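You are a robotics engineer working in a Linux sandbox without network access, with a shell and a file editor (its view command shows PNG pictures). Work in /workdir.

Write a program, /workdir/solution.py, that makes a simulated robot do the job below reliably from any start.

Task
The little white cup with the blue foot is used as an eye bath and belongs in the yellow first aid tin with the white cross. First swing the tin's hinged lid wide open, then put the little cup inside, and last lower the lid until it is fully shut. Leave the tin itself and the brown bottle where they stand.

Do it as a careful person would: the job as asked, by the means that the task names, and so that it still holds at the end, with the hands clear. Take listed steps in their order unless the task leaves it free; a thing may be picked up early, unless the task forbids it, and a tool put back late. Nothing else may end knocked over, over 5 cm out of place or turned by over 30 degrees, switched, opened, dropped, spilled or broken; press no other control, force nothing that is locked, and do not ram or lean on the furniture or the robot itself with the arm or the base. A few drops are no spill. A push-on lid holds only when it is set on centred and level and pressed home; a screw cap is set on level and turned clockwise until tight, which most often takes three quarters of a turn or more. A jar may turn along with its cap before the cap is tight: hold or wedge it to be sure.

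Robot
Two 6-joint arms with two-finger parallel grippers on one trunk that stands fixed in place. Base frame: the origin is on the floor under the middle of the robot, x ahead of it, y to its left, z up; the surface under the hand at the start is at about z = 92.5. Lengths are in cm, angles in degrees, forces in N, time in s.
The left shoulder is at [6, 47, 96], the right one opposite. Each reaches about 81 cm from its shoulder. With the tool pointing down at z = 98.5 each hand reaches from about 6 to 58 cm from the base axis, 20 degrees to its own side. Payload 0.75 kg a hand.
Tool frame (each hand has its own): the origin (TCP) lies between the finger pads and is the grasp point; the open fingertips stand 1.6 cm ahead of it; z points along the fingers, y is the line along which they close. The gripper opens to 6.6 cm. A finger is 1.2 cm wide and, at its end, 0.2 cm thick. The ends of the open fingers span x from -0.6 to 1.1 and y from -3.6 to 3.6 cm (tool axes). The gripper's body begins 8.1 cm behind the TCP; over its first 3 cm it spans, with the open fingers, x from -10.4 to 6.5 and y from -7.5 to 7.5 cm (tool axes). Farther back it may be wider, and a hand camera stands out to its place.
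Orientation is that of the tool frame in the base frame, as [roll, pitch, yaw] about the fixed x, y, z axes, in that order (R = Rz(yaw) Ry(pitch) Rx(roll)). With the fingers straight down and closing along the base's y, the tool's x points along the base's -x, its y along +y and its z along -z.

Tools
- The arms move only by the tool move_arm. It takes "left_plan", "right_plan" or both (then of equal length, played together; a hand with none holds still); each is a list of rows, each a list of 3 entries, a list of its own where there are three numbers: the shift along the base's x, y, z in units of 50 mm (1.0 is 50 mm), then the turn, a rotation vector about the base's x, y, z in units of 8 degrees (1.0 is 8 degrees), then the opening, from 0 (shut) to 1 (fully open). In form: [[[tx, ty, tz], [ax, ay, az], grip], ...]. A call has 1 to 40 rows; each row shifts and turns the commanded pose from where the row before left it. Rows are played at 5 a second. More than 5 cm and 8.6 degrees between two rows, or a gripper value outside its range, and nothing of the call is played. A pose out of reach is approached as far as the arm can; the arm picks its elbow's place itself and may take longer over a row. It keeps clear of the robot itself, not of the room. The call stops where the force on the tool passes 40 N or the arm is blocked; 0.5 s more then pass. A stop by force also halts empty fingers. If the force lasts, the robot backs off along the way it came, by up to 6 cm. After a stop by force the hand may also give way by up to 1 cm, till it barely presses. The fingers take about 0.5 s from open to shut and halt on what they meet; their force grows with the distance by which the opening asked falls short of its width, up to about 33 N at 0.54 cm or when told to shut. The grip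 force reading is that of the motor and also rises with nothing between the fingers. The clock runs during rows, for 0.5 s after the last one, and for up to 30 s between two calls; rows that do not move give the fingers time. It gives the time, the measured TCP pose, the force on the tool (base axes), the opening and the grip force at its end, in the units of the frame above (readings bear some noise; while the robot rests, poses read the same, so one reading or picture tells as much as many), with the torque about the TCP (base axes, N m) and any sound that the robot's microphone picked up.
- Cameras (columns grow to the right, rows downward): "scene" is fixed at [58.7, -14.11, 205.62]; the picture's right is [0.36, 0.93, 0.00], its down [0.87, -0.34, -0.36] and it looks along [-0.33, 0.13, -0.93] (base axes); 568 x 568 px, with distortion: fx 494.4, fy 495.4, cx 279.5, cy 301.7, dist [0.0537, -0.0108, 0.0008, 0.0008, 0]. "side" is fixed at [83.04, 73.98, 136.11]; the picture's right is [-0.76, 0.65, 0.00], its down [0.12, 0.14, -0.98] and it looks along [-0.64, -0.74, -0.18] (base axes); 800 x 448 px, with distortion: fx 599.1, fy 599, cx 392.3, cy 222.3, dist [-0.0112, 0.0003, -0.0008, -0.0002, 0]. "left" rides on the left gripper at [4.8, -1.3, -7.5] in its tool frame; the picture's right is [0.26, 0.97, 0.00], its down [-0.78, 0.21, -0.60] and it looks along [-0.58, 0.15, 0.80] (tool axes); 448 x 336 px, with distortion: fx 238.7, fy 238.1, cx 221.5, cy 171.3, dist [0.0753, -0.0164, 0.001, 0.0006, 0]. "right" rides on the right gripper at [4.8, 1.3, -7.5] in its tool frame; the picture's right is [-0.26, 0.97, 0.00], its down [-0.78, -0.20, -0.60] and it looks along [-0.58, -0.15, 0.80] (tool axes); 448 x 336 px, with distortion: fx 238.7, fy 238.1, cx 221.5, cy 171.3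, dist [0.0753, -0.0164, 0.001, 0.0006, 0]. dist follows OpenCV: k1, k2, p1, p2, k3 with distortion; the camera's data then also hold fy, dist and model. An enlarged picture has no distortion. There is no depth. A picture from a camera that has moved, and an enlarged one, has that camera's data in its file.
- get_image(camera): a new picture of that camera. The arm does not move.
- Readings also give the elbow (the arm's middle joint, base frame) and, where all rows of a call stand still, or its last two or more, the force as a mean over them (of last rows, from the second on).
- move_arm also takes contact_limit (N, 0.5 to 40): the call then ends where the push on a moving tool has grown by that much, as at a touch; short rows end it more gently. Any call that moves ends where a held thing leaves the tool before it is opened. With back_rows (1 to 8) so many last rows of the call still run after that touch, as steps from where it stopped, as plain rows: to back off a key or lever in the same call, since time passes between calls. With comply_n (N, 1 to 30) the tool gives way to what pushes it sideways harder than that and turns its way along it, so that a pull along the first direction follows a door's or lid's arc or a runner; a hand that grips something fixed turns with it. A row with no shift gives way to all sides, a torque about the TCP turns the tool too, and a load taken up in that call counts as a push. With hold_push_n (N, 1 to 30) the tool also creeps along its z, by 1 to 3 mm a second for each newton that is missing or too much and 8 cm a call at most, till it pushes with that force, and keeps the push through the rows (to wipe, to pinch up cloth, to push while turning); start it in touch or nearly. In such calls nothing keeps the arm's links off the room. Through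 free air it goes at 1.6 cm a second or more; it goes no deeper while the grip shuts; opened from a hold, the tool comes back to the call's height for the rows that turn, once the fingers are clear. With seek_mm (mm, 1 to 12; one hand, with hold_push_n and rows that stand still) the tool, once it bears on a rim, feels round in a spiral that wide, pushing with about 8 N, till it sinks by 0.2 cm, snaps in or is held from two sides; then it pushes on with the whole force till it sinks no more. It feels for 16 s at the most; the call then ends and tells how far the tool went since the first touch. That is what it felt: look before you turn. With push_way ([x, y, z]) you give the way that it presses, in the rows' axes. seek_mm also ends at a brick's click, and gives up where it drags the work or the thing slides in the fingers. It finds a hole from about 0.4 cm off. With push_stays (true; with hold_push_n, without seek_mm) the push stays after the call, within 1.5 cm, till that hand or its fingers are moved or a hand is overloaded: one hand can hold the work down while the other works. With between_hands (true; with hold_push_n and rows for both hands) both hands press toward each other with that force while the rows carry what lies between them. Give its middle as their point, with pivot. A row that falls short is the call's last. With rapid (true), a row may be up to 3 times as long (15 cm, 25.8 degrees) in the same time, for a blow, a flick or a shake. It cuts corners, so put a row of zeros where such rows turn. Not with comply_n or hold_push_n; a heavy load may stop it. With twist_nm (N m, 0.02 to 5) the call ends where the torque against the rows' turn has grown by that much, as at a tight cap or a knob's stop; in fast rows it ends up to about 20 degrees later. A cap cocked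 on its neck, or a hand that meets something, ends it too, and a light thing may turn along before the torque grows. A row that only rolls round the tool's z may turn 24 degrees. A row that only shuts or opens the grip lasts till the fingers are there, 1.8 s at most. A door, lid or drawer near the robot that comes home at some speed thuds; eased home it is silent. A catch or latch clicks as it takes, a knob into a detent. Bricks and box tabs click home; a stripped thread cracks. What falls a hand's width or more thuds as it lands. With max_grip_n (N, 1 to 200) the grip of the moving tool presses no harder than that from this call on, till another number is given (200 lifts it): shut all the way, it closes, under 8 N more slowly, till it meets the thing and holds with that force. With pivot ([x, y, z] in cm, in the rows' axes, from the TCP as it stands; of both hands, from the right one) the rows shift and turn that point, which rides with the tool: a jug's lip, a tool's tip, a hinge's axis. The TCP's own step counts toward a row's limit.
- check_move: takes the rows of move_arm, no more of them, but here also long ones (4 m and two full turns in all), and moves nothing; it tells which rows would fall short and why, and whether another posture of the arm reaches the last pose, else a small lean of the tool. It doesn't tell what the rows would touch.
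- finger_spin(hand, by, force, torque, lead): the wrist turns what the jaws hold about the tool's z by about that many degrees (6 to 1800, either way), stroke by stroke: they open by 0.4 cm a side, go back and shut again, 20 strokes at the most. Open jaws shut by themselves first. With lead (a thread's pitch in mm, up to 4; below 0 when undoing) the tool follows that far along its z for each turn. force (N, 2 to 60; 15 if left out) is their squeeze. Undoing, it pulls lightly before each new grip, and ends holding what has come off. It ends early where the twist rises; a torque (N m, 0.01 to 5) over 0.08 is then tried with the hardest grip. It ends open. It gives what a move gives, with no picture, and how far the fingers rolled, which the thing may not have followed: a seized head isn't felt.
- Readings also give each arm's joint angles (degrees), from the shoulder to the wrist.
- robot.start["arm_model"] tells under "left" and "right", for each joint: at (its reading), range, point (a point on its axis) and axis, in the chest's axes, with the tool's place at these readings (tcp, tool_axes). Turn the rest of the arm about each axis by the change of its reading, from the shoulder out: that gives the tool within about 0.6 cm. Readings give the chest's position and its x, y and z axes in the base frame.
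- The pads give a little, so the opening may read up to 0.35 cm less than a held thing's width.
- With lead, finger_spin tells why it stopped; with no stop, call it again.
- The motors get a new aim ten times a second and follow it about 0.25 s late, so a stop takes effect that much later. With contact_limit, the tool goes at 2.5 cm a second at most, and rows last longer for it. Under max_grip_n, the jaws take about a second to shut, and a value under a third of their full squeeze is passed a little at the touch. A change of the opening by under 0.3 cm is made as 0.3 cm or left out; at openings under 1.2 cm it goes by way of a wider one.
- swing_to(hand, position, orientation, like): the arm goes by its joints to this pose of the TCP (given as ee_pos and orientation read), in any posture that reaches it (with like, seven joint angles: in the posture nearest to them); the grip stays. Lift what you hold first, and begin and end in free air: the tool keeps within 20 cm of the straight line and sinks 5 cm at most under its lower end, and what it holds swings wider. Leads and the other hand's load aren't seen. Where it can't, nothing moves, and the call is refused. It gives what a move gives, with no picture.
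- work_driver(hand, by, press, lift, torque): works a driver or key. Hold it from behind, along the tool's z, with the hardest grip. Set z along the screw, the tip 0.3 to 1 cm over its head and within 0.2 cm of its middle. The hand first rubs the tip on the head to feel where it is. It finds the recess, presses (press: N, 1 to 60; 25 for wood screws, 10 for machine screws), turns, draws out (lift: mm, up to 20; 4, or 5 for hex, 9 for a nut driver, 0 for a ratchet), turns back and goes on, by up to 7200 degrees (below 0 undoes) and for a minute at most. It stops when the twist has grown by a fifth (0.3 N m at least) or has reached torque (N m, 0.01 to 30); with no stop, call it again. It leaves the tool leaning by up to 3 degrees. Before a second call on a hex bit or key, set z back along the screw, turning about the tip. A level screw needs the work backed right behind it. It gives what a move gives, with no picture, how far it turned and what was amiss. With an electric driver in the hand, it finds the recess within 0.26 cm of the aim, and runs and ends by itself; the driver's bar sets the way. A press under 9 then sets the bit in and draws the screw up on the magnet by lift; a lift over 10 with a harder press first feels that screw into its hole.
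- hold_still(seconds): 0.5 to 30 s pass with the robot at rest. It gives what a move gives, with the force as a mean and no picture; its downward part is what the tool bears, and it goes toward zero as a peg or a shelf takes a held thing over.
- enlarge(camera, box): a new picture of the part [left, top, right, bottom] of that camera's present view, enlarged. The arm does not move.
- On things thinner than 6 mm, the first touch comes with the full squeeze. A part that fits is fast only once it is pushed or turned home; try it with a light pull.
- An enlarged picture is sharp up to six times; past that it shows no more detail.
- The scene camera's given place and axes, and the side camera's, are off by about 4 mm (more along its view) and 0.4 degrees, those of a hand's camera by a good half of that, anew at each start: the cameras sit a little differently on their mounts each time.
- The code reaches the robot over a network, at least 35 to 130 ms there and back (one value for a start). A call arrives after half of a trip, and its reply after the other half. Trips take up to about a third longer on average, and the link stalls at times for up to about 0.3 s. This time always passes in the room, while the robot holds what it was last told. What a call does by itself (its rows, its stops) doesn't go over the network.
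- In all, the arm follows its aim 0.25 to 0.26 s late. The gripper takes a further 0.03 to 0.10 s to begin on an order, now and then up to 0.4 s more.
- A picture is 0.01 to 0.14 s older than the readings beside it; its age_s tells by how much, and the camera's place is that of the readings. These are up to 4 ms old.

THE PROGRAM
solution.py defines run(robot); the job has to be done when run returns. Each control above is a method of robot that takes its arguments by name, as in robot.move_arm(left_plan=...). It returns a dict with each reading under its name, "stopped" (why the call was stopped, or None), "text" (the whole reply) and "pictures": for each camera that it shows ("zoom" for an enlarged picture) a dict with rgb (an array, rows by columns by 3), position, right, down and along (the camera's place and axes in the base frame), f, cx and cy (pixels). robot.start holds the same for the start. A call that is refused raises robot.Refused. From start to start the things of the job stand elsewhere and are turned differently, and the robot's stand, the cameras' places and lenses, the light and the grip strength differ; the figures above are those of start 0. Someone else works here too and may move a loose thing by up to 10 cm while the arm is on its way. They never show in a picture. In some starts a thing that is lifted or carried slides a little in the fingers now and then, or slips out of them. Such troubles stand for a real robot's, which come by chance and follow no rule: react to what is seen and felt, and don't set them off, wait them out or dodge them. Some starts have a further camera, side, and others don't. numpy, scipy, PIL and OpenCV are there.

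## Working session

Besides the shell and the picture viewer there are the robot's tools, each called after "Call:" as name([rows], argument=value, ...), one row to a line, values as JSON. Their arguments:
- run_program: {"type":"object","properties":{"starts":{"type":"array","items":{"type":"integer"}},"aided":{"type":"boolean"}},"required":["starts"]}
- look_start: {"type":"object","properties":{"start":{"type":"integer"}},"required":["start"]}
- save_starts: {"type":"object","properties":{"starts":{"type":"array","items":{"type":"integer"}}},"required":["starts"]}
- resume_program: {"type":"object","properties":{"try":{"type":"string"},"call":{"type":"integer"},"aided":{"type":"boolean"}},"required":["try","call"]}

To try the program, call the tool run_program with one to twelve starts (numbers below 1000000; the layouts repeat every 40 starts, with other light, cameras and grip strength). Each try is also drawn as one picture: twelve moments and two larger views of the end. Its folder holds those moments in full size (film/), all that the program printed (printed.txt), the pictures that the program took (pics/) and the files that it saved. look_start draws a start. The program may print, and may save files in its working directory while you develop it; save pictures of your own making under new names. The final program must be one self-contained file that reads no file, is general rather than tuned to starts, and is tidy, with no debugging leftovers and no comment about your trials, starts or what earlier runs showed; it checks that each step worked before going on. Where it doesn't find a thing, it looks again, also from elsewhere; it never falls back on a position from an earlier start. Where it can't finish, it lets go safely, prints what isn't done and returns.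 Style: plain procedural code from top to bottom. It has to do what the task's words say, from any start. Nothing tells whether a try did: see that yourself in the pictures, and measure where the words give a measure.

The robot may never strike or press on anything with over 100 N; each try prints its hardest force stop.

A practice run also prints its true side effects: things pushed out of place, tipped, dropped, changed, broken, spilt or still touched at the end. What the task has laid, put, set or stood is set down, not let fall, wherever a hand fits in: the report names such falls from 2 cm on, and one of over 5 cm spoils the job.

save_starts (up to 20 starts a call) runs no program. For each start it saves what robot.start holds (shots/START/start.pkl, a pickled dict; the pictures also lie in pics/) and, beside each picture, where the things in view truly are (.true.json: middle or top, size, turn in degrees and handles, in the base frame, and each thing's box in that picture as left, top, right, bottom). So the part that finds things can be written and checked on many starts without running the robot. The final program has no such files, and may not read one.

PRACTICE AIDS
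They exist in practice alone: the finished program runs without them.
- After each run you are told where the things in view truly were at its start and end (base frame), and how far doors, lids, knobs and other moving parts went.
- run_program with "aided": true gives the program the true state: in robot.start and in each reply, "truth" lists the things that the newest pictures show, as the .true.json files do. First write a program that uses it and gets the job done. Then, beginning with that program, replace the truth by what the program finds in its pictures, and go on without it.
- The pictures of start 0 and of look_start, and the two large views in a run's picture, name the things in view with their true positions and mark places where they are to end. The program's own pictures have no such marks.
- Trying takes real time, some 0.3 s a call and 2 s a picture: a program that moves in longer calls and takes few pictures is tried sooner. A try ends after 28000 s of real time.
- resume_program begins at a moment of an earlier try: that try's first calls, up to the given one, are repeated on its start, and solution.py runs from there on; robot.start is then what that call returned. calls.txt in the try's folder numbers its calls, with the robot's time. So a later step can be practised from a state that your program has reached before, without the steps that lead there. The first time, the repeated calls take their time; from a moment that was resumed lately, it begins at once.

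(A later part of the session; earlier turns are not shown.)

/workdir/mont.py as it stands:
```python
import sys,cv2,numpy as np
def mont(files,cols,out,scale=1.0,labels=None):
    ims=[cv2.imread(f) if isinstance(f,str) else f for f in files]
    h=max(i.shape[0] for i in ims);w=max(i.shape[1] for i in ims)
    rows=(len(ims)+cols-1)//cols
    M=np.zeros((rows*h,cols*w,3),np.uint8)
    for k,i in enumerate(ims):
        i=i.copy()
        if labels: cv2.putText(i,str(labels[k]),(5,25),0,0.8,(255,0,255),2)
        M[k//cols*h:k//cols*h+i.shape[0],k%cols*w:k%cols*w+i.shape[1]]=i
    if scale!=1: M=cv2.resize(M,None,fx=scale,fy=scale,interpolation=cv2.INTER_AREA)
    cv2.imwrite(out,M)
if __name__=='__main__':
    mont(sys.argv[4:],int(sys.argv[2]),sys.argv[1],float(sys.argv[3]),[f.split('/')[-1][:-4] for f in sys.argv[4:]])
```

View /workdir/v/scene0.png

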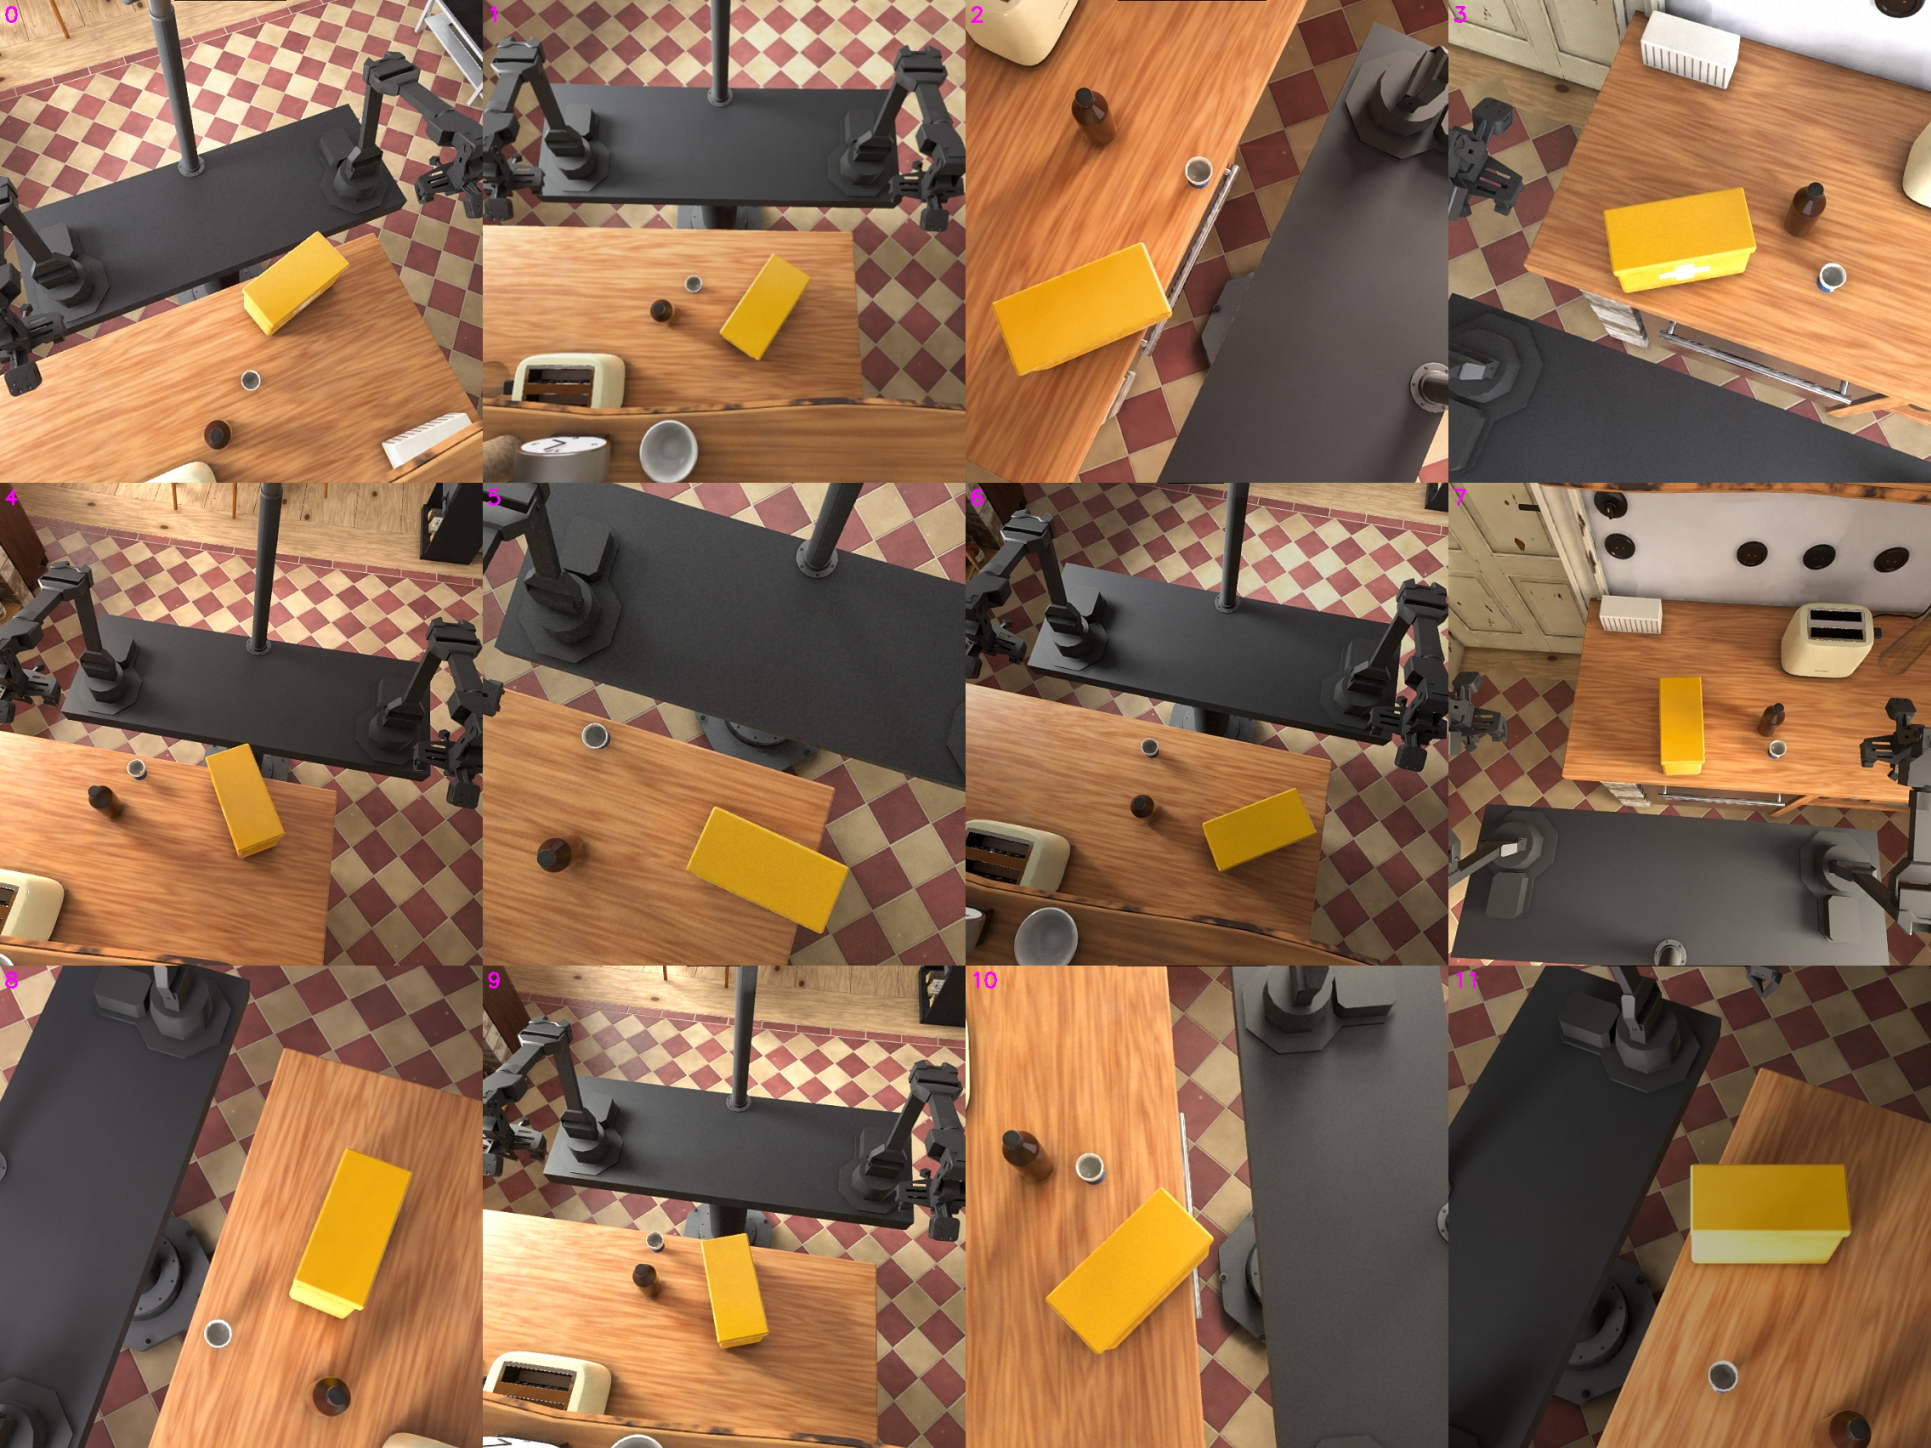

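View /workdir/v/side0.png

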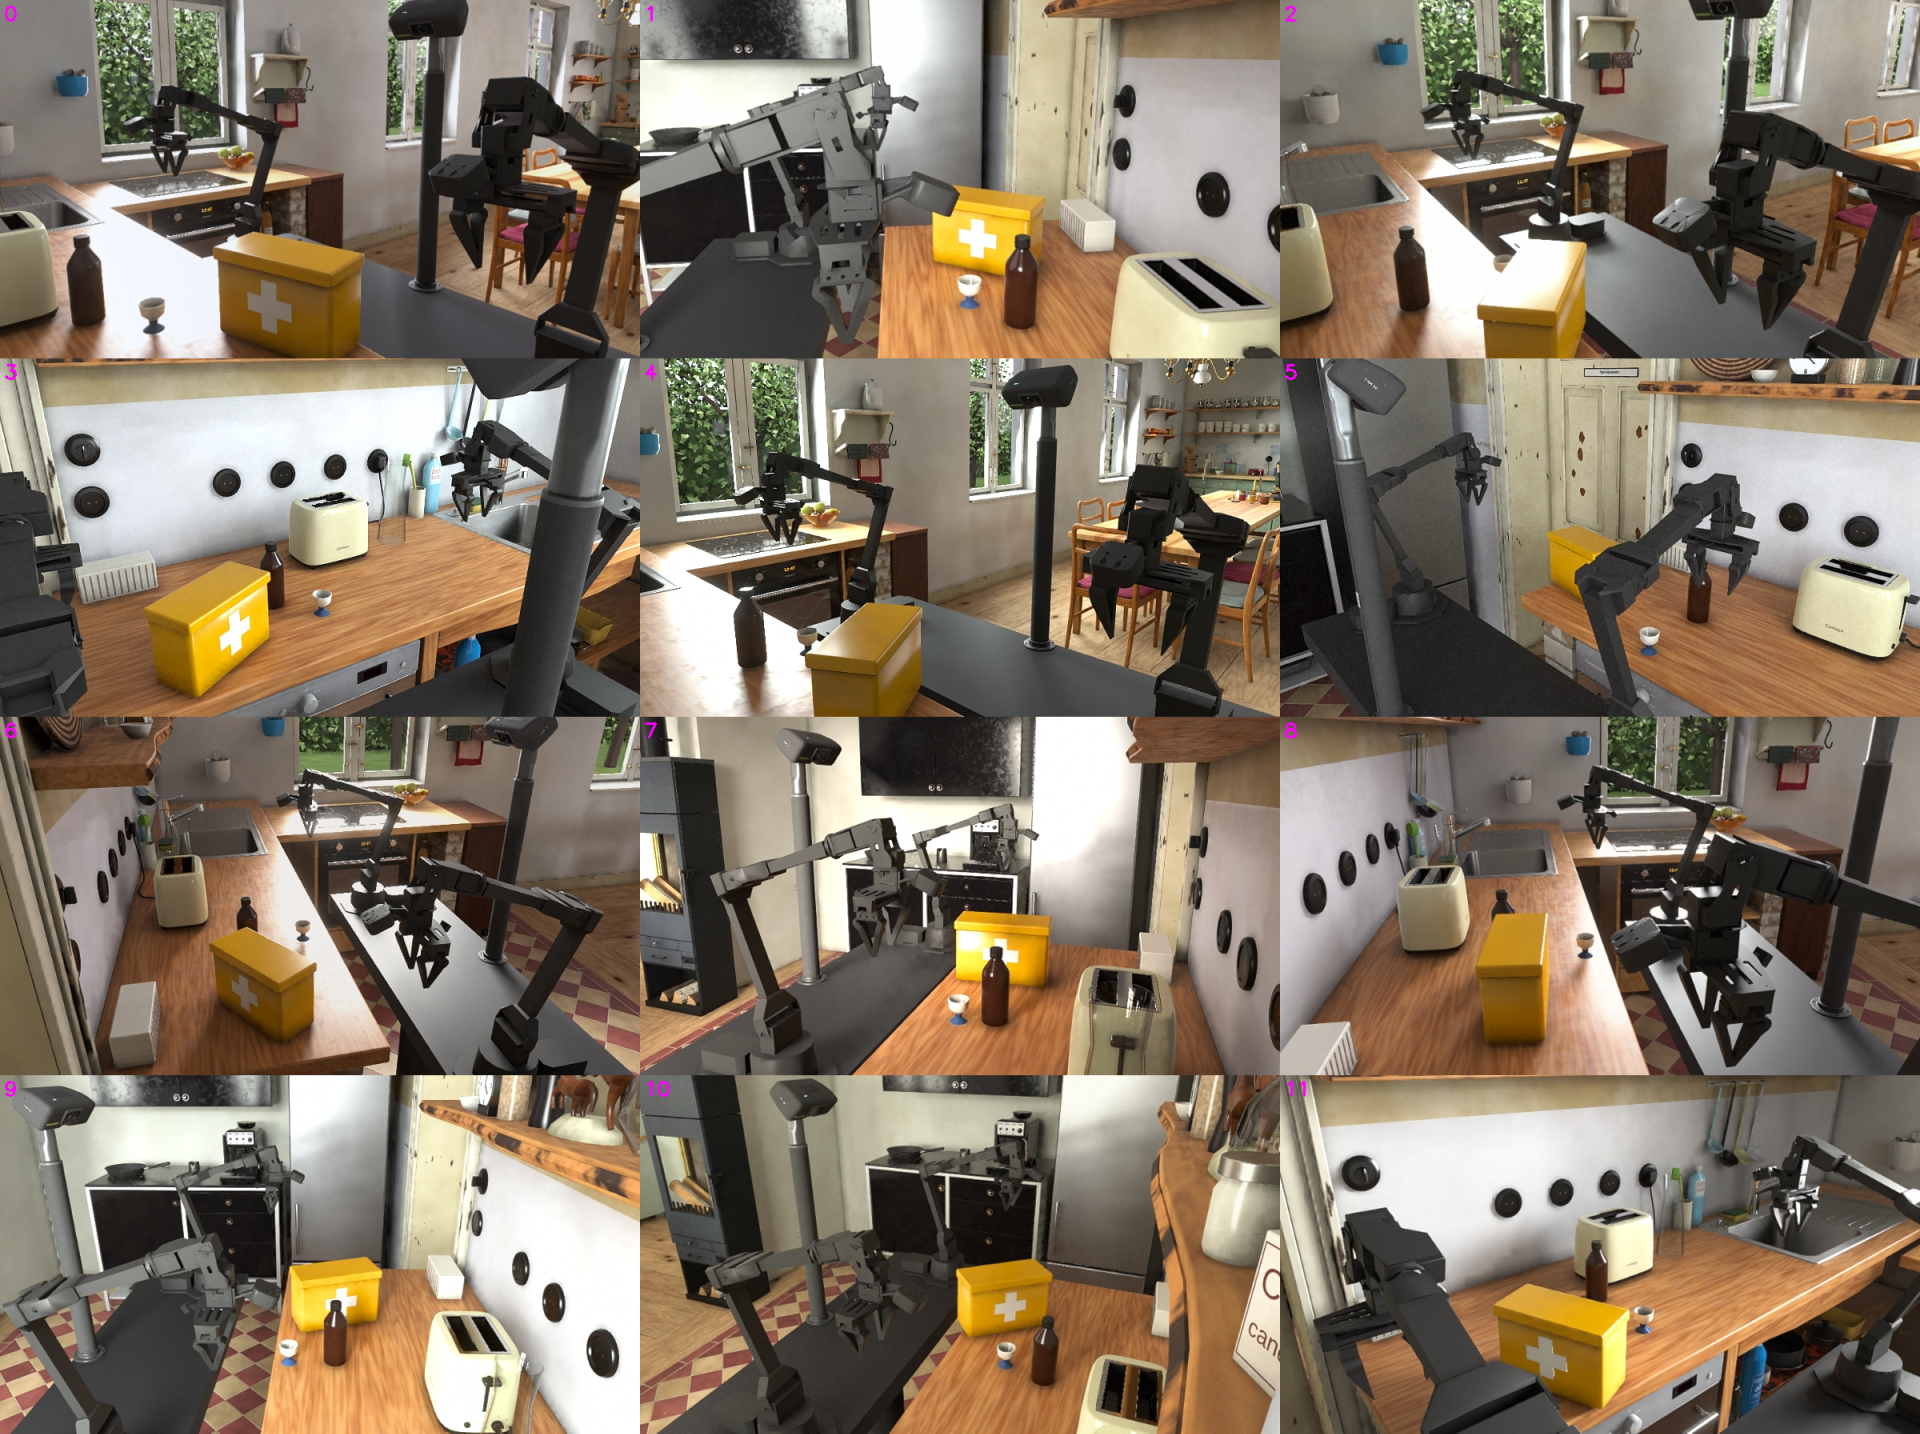

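View /workdir/v/scene1.png

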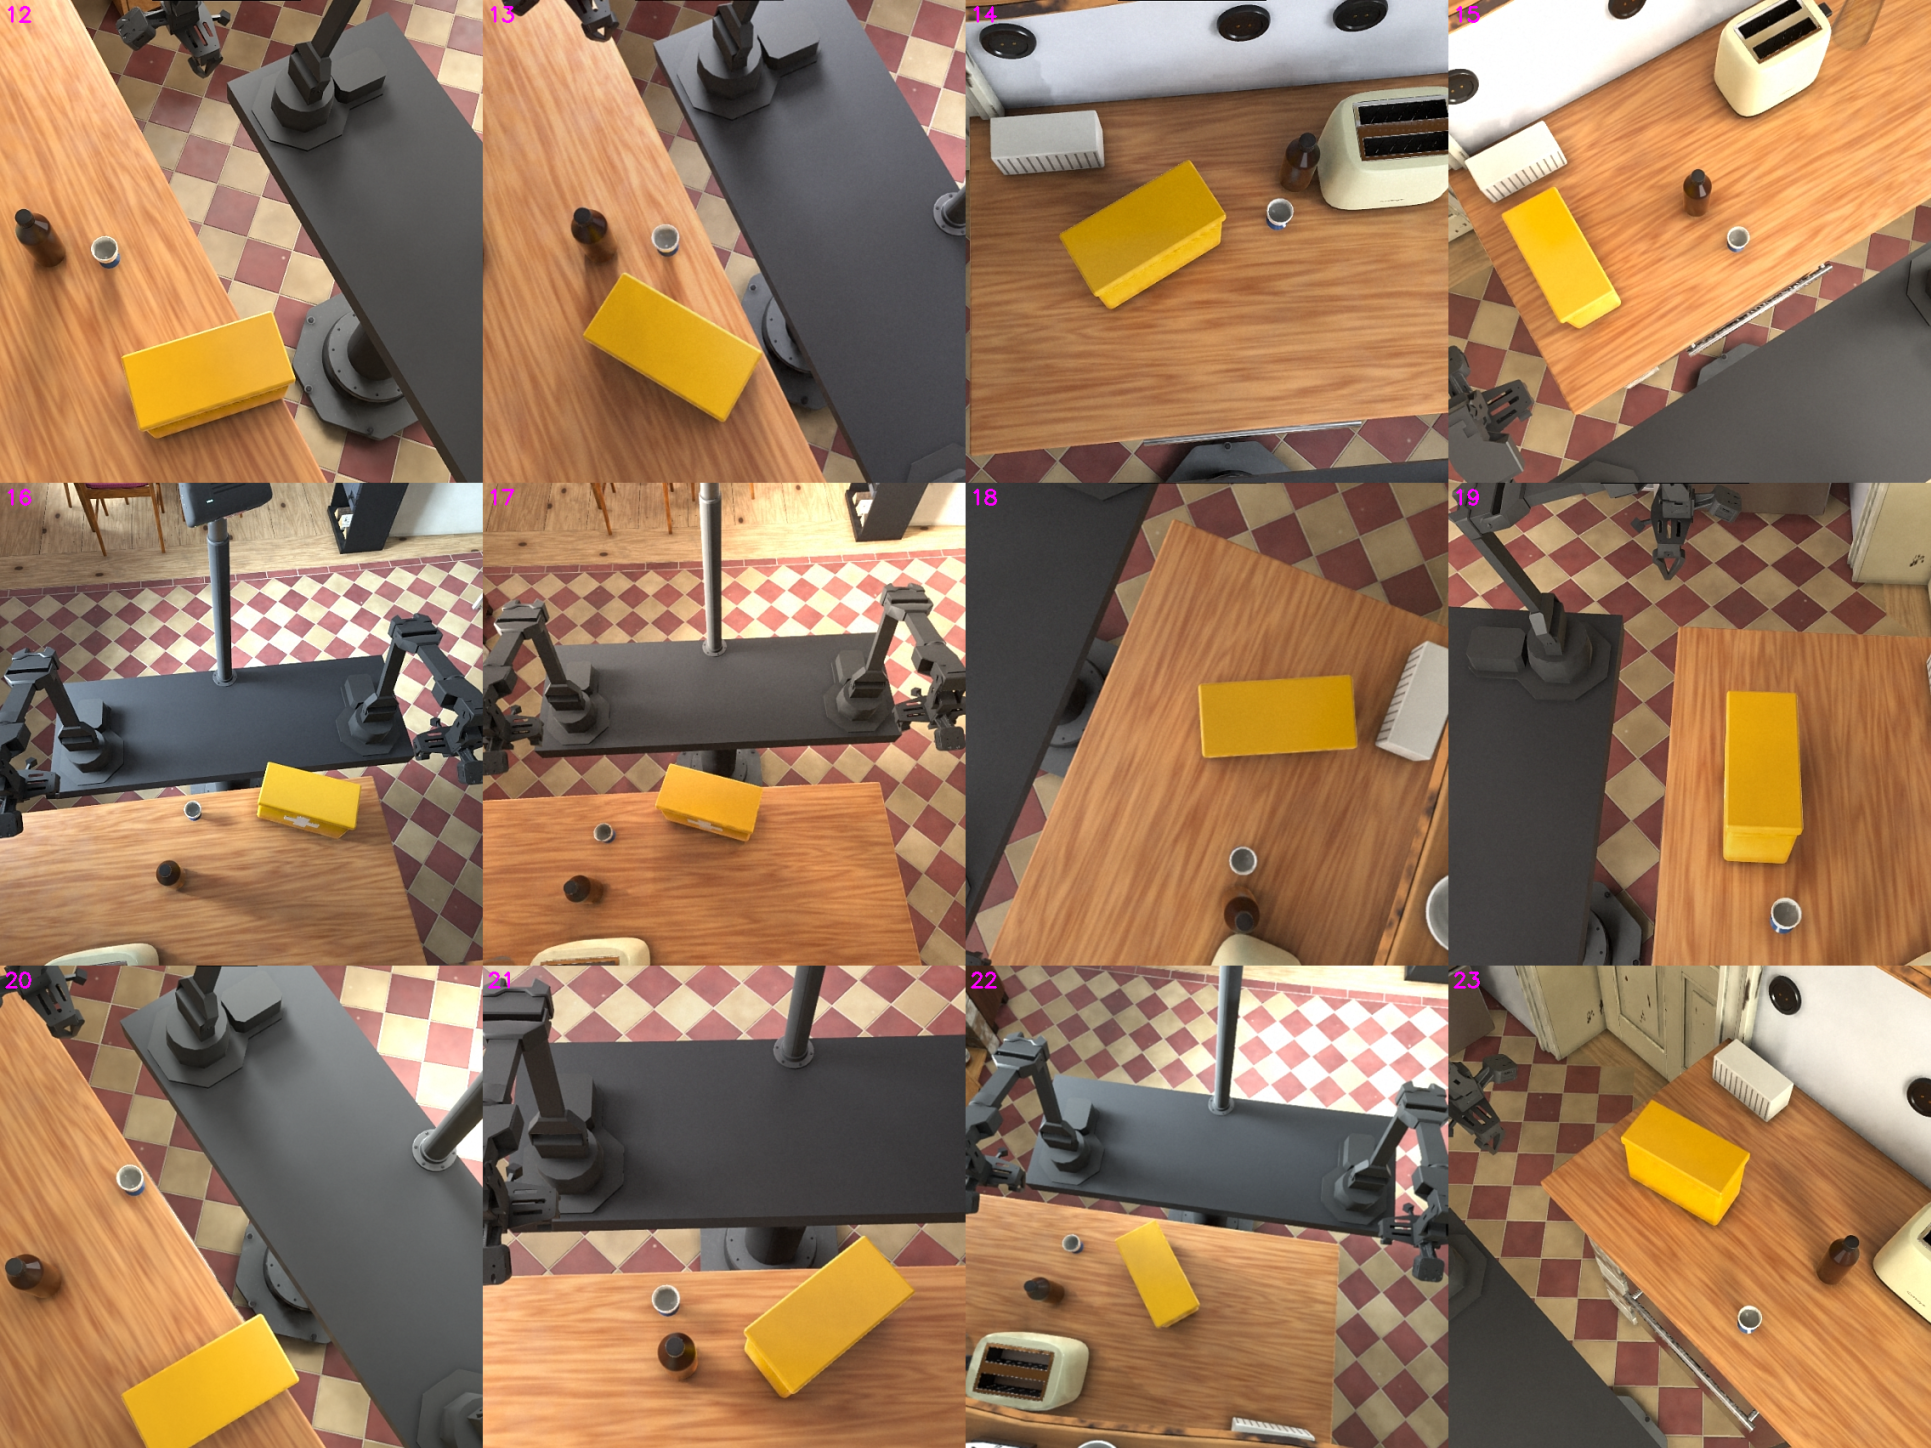

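View /workdir/v/scene2.png

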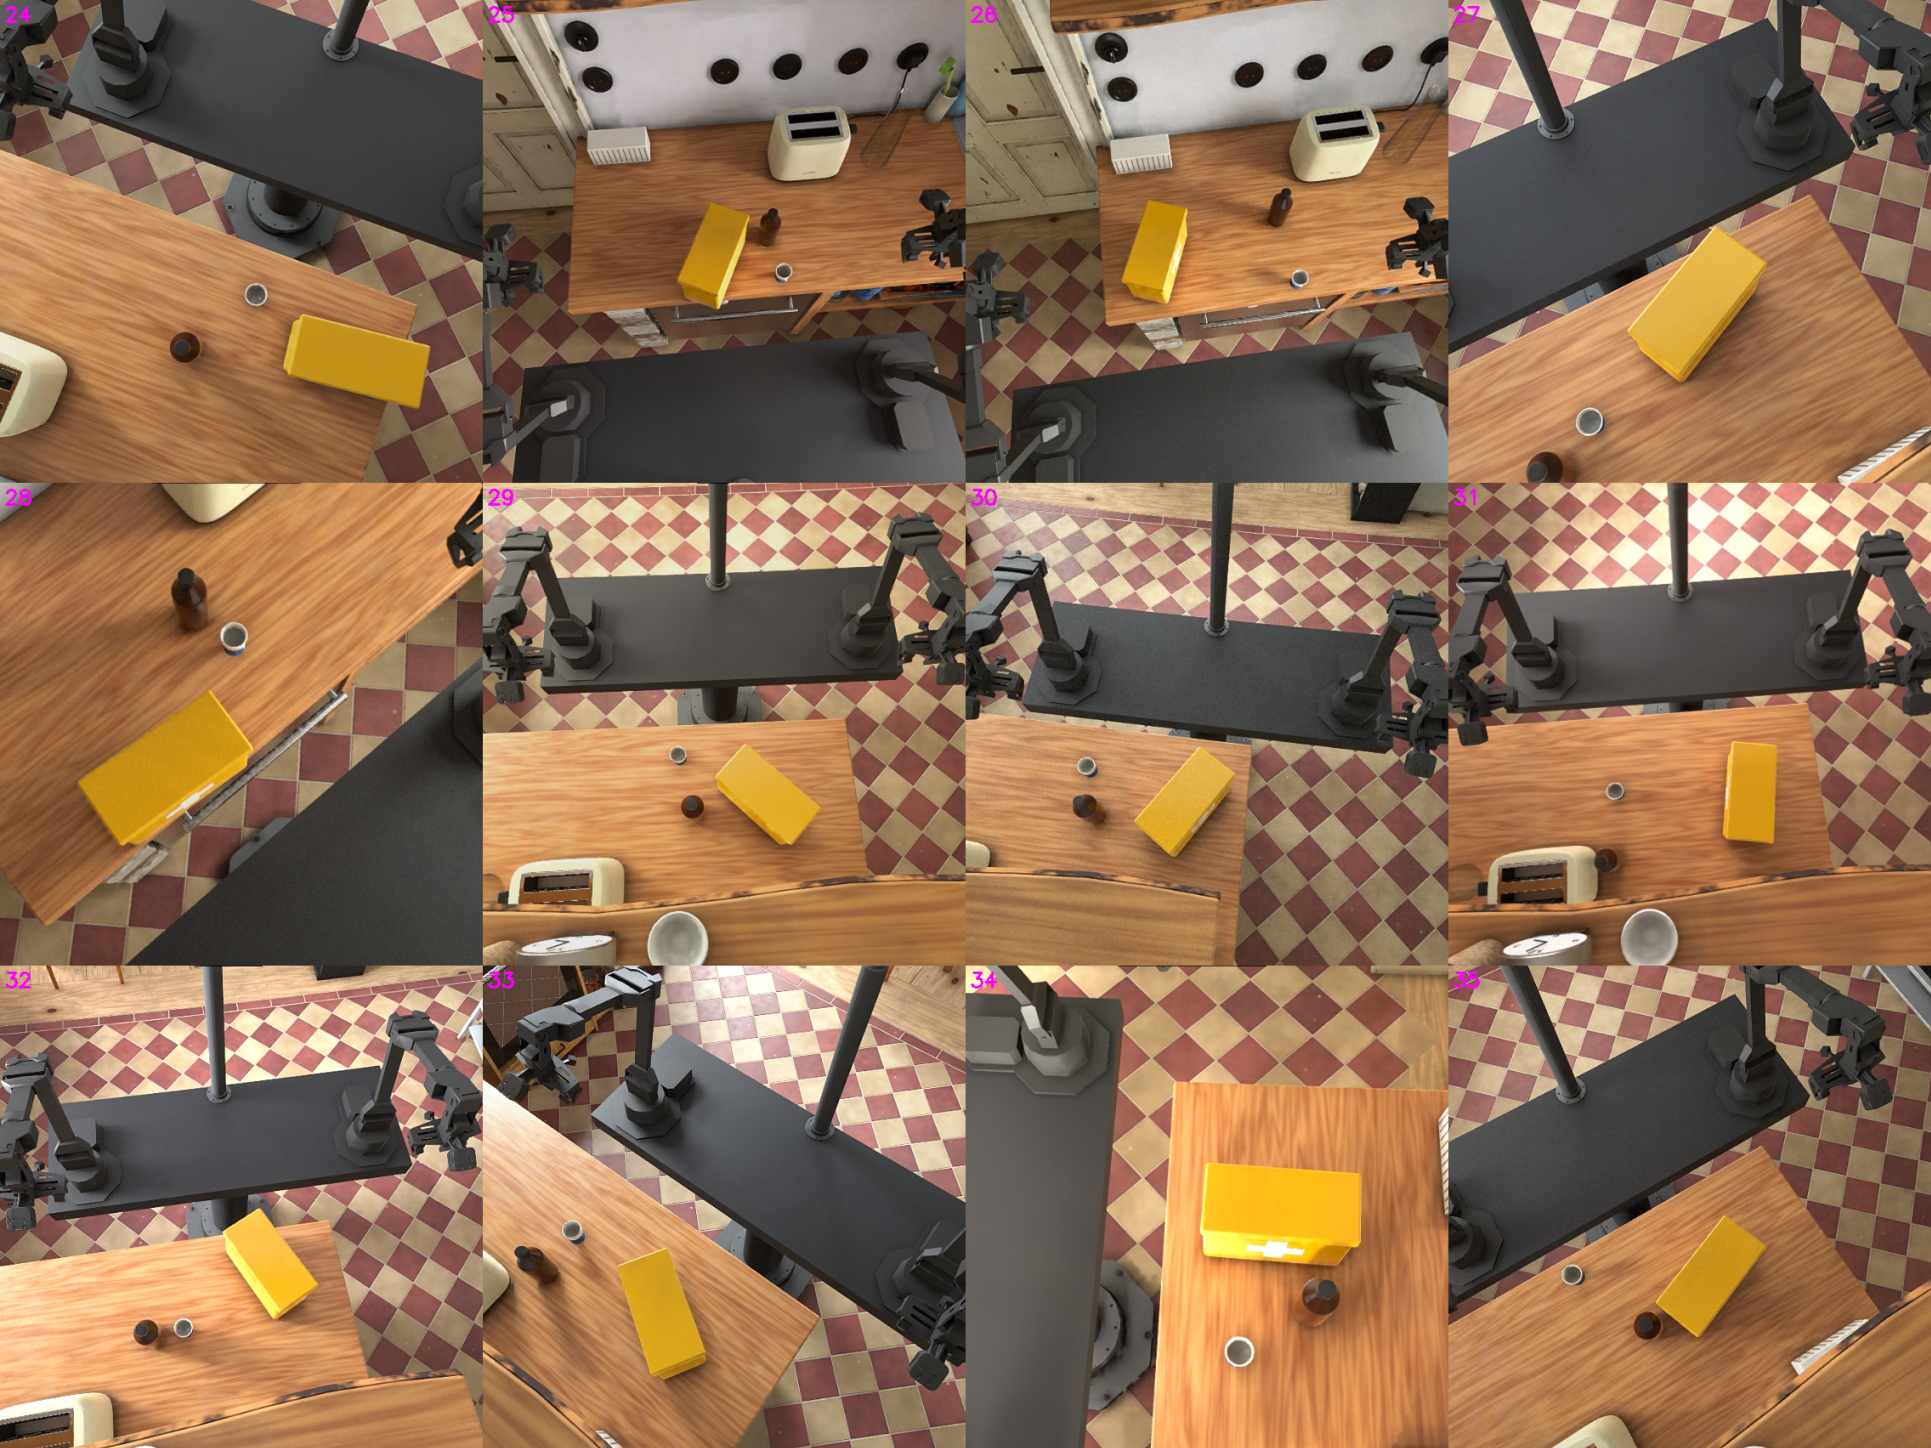

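```bash
cd /workdir; cat > solution.py <<'E'
import numpy as np, pickle
def run(robot):
    s=robot.start
    for t in s['truth']: print(t)
    print(type(s['truth']))
    for cam in ('side','scene'):
        p=s['pictures'][cam]
        def proj(X):
            d=np.array(X)-p['position']; z=d@p['along']
            return p['cx']+p['f']*(d@p['right'])/z, p['cy']+p['f']*(d@p['down'])/z, z
        for t in s['truth']:
            if t['name'] in('first aid tin','egg cup'):
                u,v,z=proj(t['centre']); r=(17 if t['name']!='egg cup' else 6)*p['f']/z
                h,w=p['rgb'].shape[:2]
                box=[int(max(0,u-r)),int(max(0,v-r)),int(min(w,u+r)),int(min(h,v+r))]
                z=robot.enlarge(camera=cam,box=box)
                print(z['text'], {k:(v if k!='rgb' else v.shape) for k,v in z['pictures']['zoom'].items()})
E
```

```text
(no output)
```

Call:
run_program(starts=[8,7], aided=true)

```text
start 8: the program ran to its end; ended at 1 s after 4 calls; force stops 0; side effects: none; picture: runs/003_start8/film.png
truly, at the start (base frame, cm): first aid tin lid middle [52.9, 3.1, 107.8], turned to -0.0 degrees (shut 0.0, open 100.0); egg cup middle [36.7, -18.9, 95.1], turned -64.0 degrees; first aid tin middle [52.8, 3.1, 99.5], turned 85.0 degrees; medicine bottle middle [57.0, -23.3, 101.0], turned -90.0 degrees
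truly, at the end (base frame, cm): first aid tin lid middle [52.9, 3.1, 107.8], turned to -0.0 degrees (shut 0.0, open 100.0); egg cup middle [36.7, -18.9, 95.1], turned -64.0 degrees; first aid tin middle [52.8, 3.1, 99.5], turned 85.0 degrees; medicine bottle middle [57.0, -23.3, 101.0], turned -90.0 degrees
truly, parts that move: first aid tin lid turns from 0 (shut) to 100 (open) degrees: -0 at the start, -0 to -0 on the way, -0 at the end
{'name': 'first aid tin lid', 'centre': [52.9, 3.1, 107.8], 'handles': [[58.8, 2.6, 107.5]], 'moves': 'turns', 'axis': [-0.08, -1.0, 0.0], 'pivot': [47.3, 3.6, 106.6], 'now': -0.0, 'shut_open': [0.0, 100.0]}
{'name': 'egg cup', 'centre': [36.7, -18.9, 95.1], 'size': [4.8, 4.8, 5.2], 'yaw': -64.0, 'tilt': 0, 'foot_top_z': [92.5, 97.7]}
{'name': 'first aid tin', 'centre': [52.8, 3.1, 99.5], 'size': [24.0, 11.0, 14.0], 'yaw': 85.0, 'tilt': 0, 'foot_top_z': [92.5, 106.5]}
{'name': 'medicine bottle', 'centre': [57.0, -23.3, 101.0], 'size': [6.0, 6.0, 17.0], 'yaw': -90.0, 'tilt': 0, 'foot_top_z': [92.5, 109.5]}
<class 'list'>
7.58 times; it has an f, cx and cy of its own {'position': array([ 48.79,  87.07, 146.72]), 'right': array([-0.9907,  0.1364,  0.    ]), 'down': array([ 0.0456,  0.3311, -0.9425]), 'along': array([-0.1286, -0.9337, -0.3342]), 'f': 4381.8, 'cx': 497.2, 'cy': -255.4, 'age_s': 0.028, 'rgb': (448, 800, 3)}
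2.12 times; it has an f, cx and cy of its own {'position': array([ 48.79,  87.07, 146.72]), 'right': array([-0.9907,  0.1364,  0.    ]), 'down': array([ 0.0456,  0.3311, -0.9425]), 'along': array([-0.1286, -0.9337, -0.3342]), 'f': 1228.4, 'cx': 603.0, 'cy': 2.7, 'age_s': 0.025, 'rgb': (448, 800, 3)}
7.02 times; it has an f, cx and cy of its own {'position': array([ 43.68, -29.31, 206.09]), 'right': array([0.9514, 0.3079, 0.    ]), 'down': array([ 0.2951, -0.9117, -0.2858]), 'along': array([-0.088 ,  0.2719, -0.9583]), 'f': 5201.6, 'cx': 452.3, 'cy': -665.4, 'age_s': 0.047, 'rgb': (568, 568, 3)}
2.49 times; it has an f, cx and cy of its own {'position': array([ 43.68, -29.31, 206.09]), 'right': array([0.9514, 0.3079, 0.    ]), 'down': array([ 0.2951, -0.9117, -0.2858]), 'along': array([-0.088 ,  0.2719, -0.9583]), 'f': 1843.6, 'cx': -25.4, 'cy': 225.0, 'age_s': 0.044, 'rgb': (568, 568, 3)}

start 7: the program ran to its end; ended at 0 s after 4 calls; force stops 0; side effects: none; picture: runs/003_start7/film.png
truly, at the start (base frame, cm): first aid tin lid middle [40.7, 1.0, 107.8], turned to -0.0 degrees (shut 0.0, open 100.0); egg cup middle [37.6, -27.4, 95.1], turned -175.0 degrees; first aid tin middle [40.7, 1.1, 99.5], turned 6.0 degrees; medicine bottle middle [45.2, -25.0, 101.0], turned -90.0 degrees; toaster lever middle [71.0, -43.9, 104.7], slid to -0.0 (shut 0.0, open 7.2); toaster middle [71.0, -40.8, 101.5], turned 0.0 degrees
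truly, at the end (base frame, cm): first aid tin lid middle [40.7, 1.0, 107.8], turned to -0.0 degrees (shut 0.0, open 100.0); egg cup middle [37.6, -27.4, 95.1], turned -175.0 degrees; first aid tin middle [40.7, 1.1, 99.5], turned 6.0 degrees; medicine bottle middle [45.2, -25.0, 101.0], turned -90.0 degrees; toaster lever middle [71.0, -43.9, 104.7], slid to -0.0 (shut 0.0, open 7.2); toaster middle [71.0, -40.8, 101.5], turned 0.0 degrees
truly, parts that move: first aid tin lid turns from 0 (shut) to 100 (open) degrees: -0 at the start, -0 to -0 on the way, -0 at the end; toaster lever slides from 0 (shut) to 72 (open) mm: -0 at the start, -0 to -0 on the way, -0 at the end
{'name': 'first aid tin lid', 'centre': [40.7, 1.0, 107.8], 'handles': [[41.3, -4.9, 107.5]], 'moves': 'turns', 'axis': [-1.0, -0.1, 0.0], 'pivot': [40.2, 6.6, 106.6], 'now': -0.0, 'shut_open': [0.0, 100.0]}
{'name': 'egg cup', 'centre': [37.6, -27.4, 95.1], 'size': [4.8, 4.8, 5.2], 'yaw': -175.0, 'tilt': 0, 'foot_top_z': [92.5, 97.7]}
{'name': 'first aid tin', 'centre': [40.7, 1.1, 99.5], 'size': [24.0, 11.0, 14.0], 'yaw': 6.0, 'tilt': 0, 'foot_top_z': [92.5, 106.5]}
{'name': 'medicine bottle', 'centre': [45.2, -25.0, 101.0], 'size': [6.0, 6.0, 17.0], 'yaw': -90.0, 'tilt': 0, 'foot_top_z': [92.5, 109.5]}
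{'name': 'toaster lever', 'centre': [71.0, -43.9, 104.7], 'handles': [[71.0, -53.8, 108.0]], 'moves': 'slides', 'axis': [0.0, 0.0, -1.0], 'now': -0.0, 'shut_open': [0.0, 7.2]}
{'name': 'toaster', 'centre': [71.0, -40.8, 101.5], 'size': [16.0, 23.0, 18.0], 'yaw': 0.0, 'tilt': 0, 'foot_top_z': [92.5, 110.5]}
<class 'list'>
6.57 times; it has an f, cx and cy of its own {'position': array([  68.6 , -119.76,  142.25]), 'right': array([0.9457, 0.325 , 0.    ]), 'down': array([ 0.0708, -0.2061, -0.976 ]), 'along': array([-0.3172,  0.923 , -0.218 ]), 'f': 3936.2, 'cx': 375.5, 'cy': -701.9, 'age_s': 0.078, 'rgb': (448, 800, 3)}
2.85 times; it has an f, cx and cy of its own {'position': array([  68.6 , -119.76,  142.25]), 'right': array([0.9457, 0.325 , 0.    ]), 'down': array([ 0.0708, -0.2061, -0.976 ]), 'along': array([-0.3172,  0.923 , -0.218 ]), 'f': 1705.8, 'cx': 231.0, 'cy': 29.3, 'age_s': 0.061, 'rgb': (448, 800, 3)}
11.90 times; it has an f, cx and cy of its own {'position': array([  4.66,  -2.36, 206.37]), 'right': array([ 0.0687, -0.9976,  0.    ]), 'down': array([-0.9534, -0.0656, -0.2945]), 'along': array([ 0.2938,  0.0202, -0.9557]), 'f': 5457.2, 'cx': -990.7, 'cy': 150.3, 'age_s': 0.046, 'rgb': (568, 568, 3)}
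4.10 times; it has an f, cx and cy of its own {'position': array([  4.66,  -2.36, 206.37]), 'right': array([ 0.0687, -0.9976,  0.    ]), 'down': array([-0.9534, -0.0656, -0.2945]), 'along': array([ 0.2938,  0.0202, -0.9557]), 'f': 1880.2, 'cx': 302.3, 'cy': 337.7, 'age_s': 0.086, 'rgb': (568, 568, 3)}
```

```bash
cd /workdir; ls runs/003_start8 runs/003_start8/pics; cat runs/003_start8/calls.txt; python3 mont.py v/a.png 2 1 runs/003_start8/pics/00[124]*zoom*.png runs/003_start7/pics/00[124]*zoom*.png
```

```text
runs/003_start8:
calls.txt
film
film.png
pics
printed.txt
solution.py

runs/003_start8/pics:
000_left.json
000_left.png
000_right.json
000_right.png
000_scene.json
000_scene.png
000_side.json
000_side.png
001_zoom.json
001_zoom.png
002_zoom.json
002_zoom.png
003_zoom.json
003_zoom.png
004_zoom.json
004_zoom.png
1 0.1 s enlarge
2 0.3 s enlarge
3 0.4 s enlarge
4 0.5 s enlarge
```

View /workdir/v/a.png

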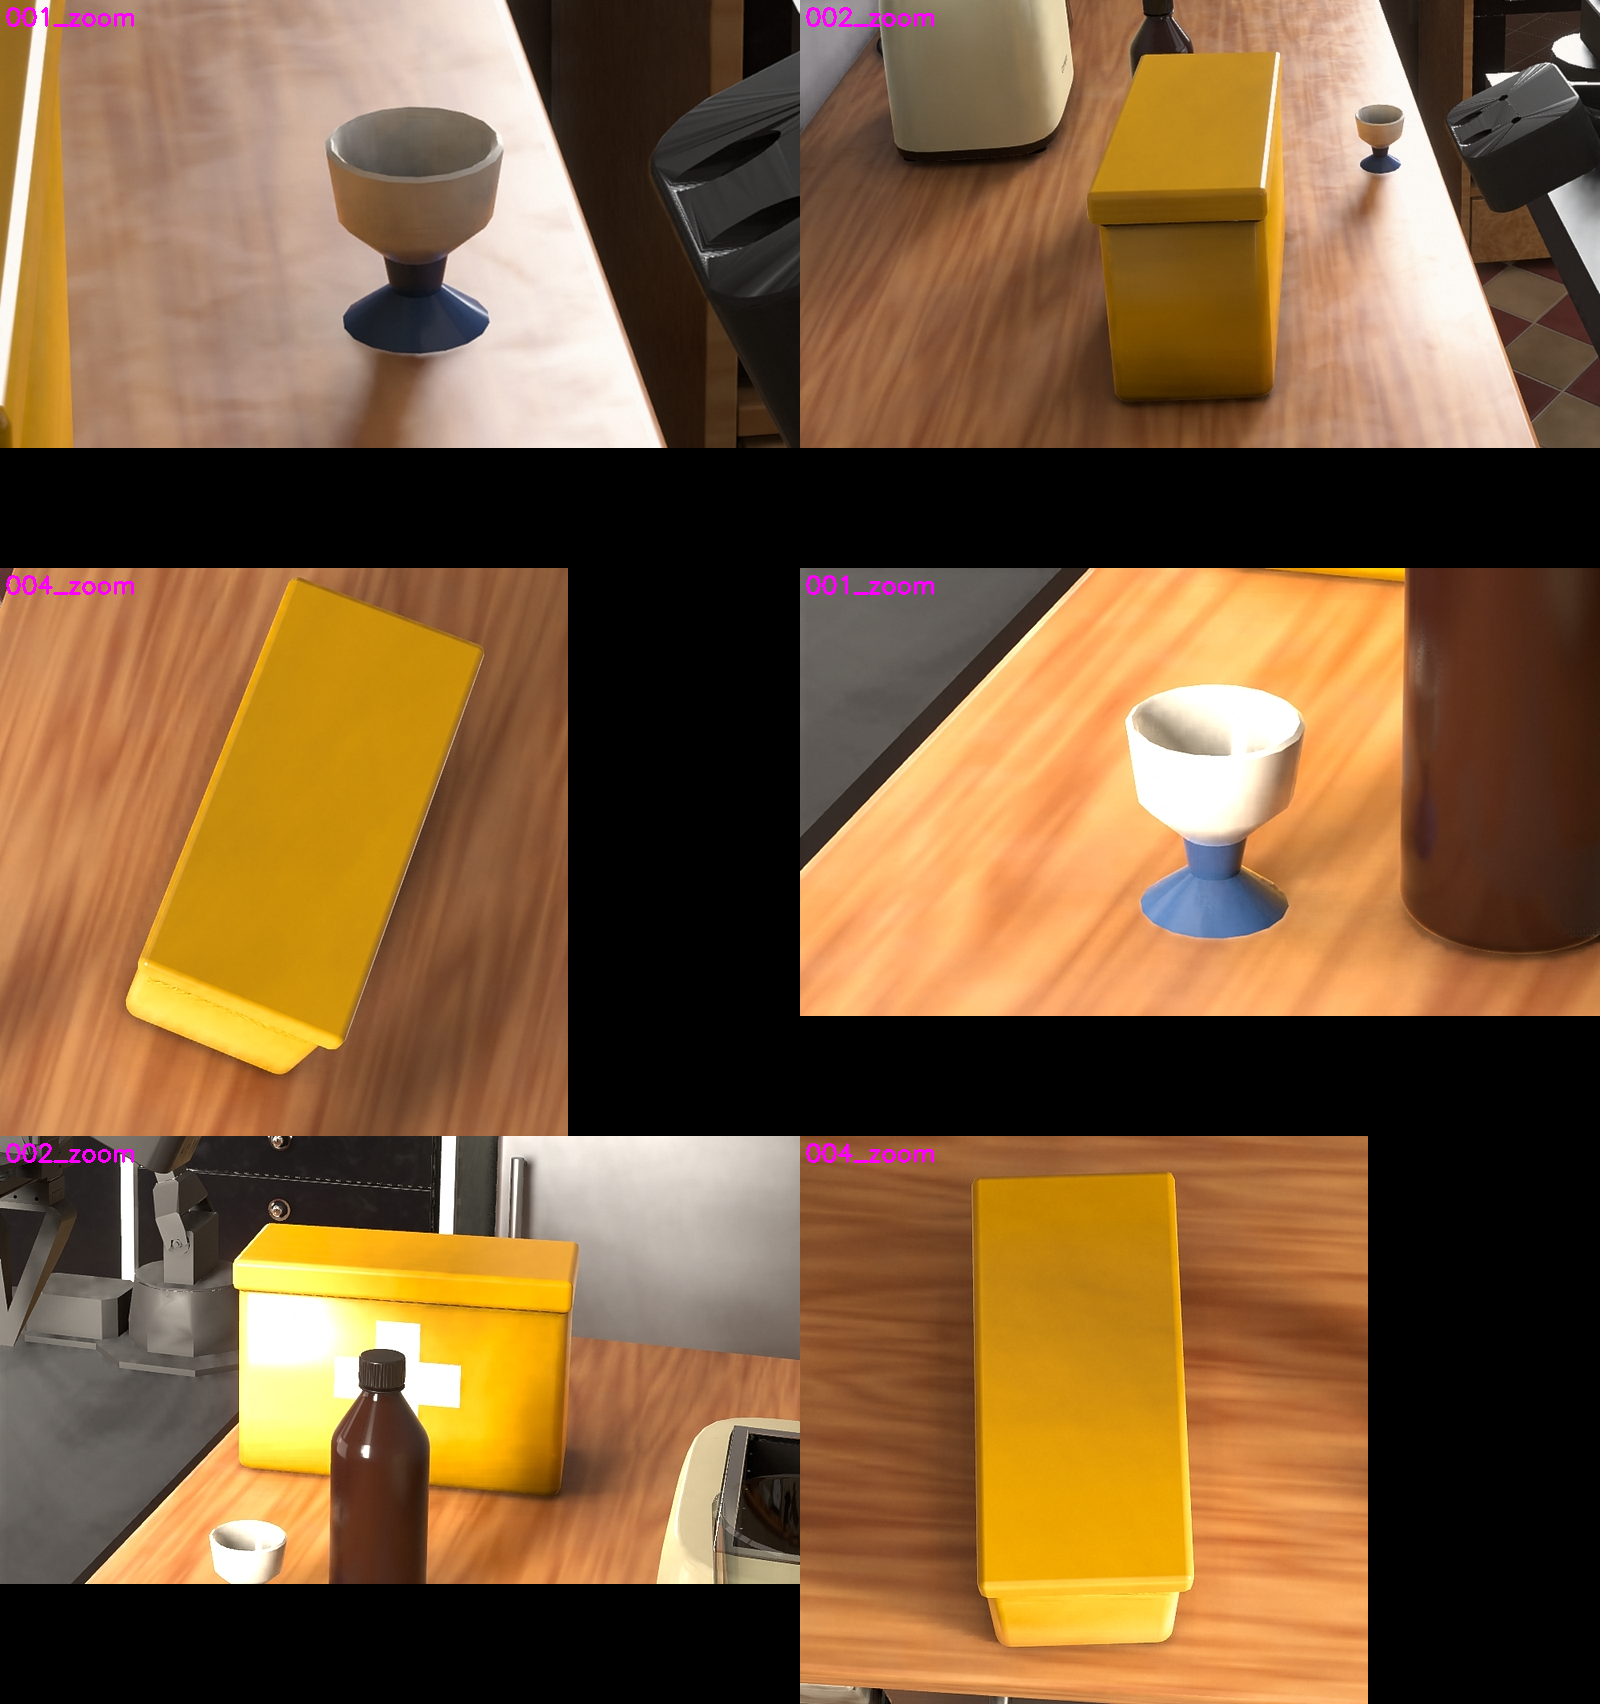

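```bash
cd /workdir; cat > dev.py <<'E'
import json,cv2,numpy as np,pickle
def loadpic(png):
    p=json.load(open(png[:-4]+'.json'))
    for k in('position','right','down','along'):p[k]=np.array(p[k])
    p['rgb']=cv2.imread(png)[:,:,::-1].copy()
    return p
def project(p,X):
    d=np.asarray(X,float)-p['position']; z=d@p['along']
    x=d@p['right']/z;y=d@p['down']/z
    if 'dist' in p:
        k1,k2,p1,p2,k3=p['dist'];r=x*x+y*y;s=1+k1*r+k2*r*r
        x,y=x*s+2*p1*x*y+p2*(r+2*x*x),y*s+p1*(r+2*y*y)+2*p2*x*y
    return np.stack([p['cx']+p['f']*x,p['cy']+p.get('fy',p['f'])*y],-1)
def drawbox(im,p,o,R,lo,hi,col,s=1):
    C=np.array([[a,b,c] for a in(lo[0],hi[0]) for b in(lo[1],hi[1]) for c in(lo[2],hi[2])])
    U=(project(p,C@R.T+o)+0.5)*s-0.5
    for i in range(8):
        for b in(1,2,4):
            if not i&b: cv2.line(im,tuple((U[i]*16).astype(int)),tuple((U[i|b]*16).astype(int)),col,1,cv2.LINE_AA,4)
def Rz(a):
    a=np.radians(a);return np.array([[np.cos(a),-np.sin(a),0],[np.sin(a),np.cos(a),0],[0,0,1]])
def truth(s):
    t={x['name']:x for x in json.load(open(f'shots/{s}/pics/000_scene.true.json'))['things']}
    lid=t['first aid tin lid'];ax=lid['axis']
    h=np.array(lid['handles'][0])-lid['pivot']
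    a=np.degrees(np.arctan2(h[1],h[0]));y=t['first aid tin']['yaw']-90
    y=y+180*round((a-y)/180)
    return dict(tin=np.array(t['first aid tin']['centre'][:2]+[92.5]),yaw=(a+y)/2,cup=np.array(t['egg cup']['centre']),bottle=t.get('medicine bottle',{}).get('centre'),all=t)
E
python3 -c "
from dev import *
from mont import mont
L=[]
for s,n in((8,2),(7,2),(8,4),(7,4)):
    p=loadpic(f'runs/003_start{s}/pics/00{n}_zoom.png');t=truth(s)
    im=cv2.resize(p['rgb'][:,:,::-1],None,fx=1.5,fy=1.5,interpolation=cv2.INTER_CUBIC)
    drawbox(im,p,t['tin'],Rz(t['yaw']),[-5.5,-12,0],[5.5,12,14],(255,0,0),1.5)
    drawbox(im,p,t['tin'],Rz(t['yaw']),[-5.5,-12,14],[6,12,16],(0,0,255),1.5)
    L.append(im[:,200:1050] if n==2 and s==8 else im[:,:850])
mont(L,2,'v/a.png')
"
```

```text
(no output)
```

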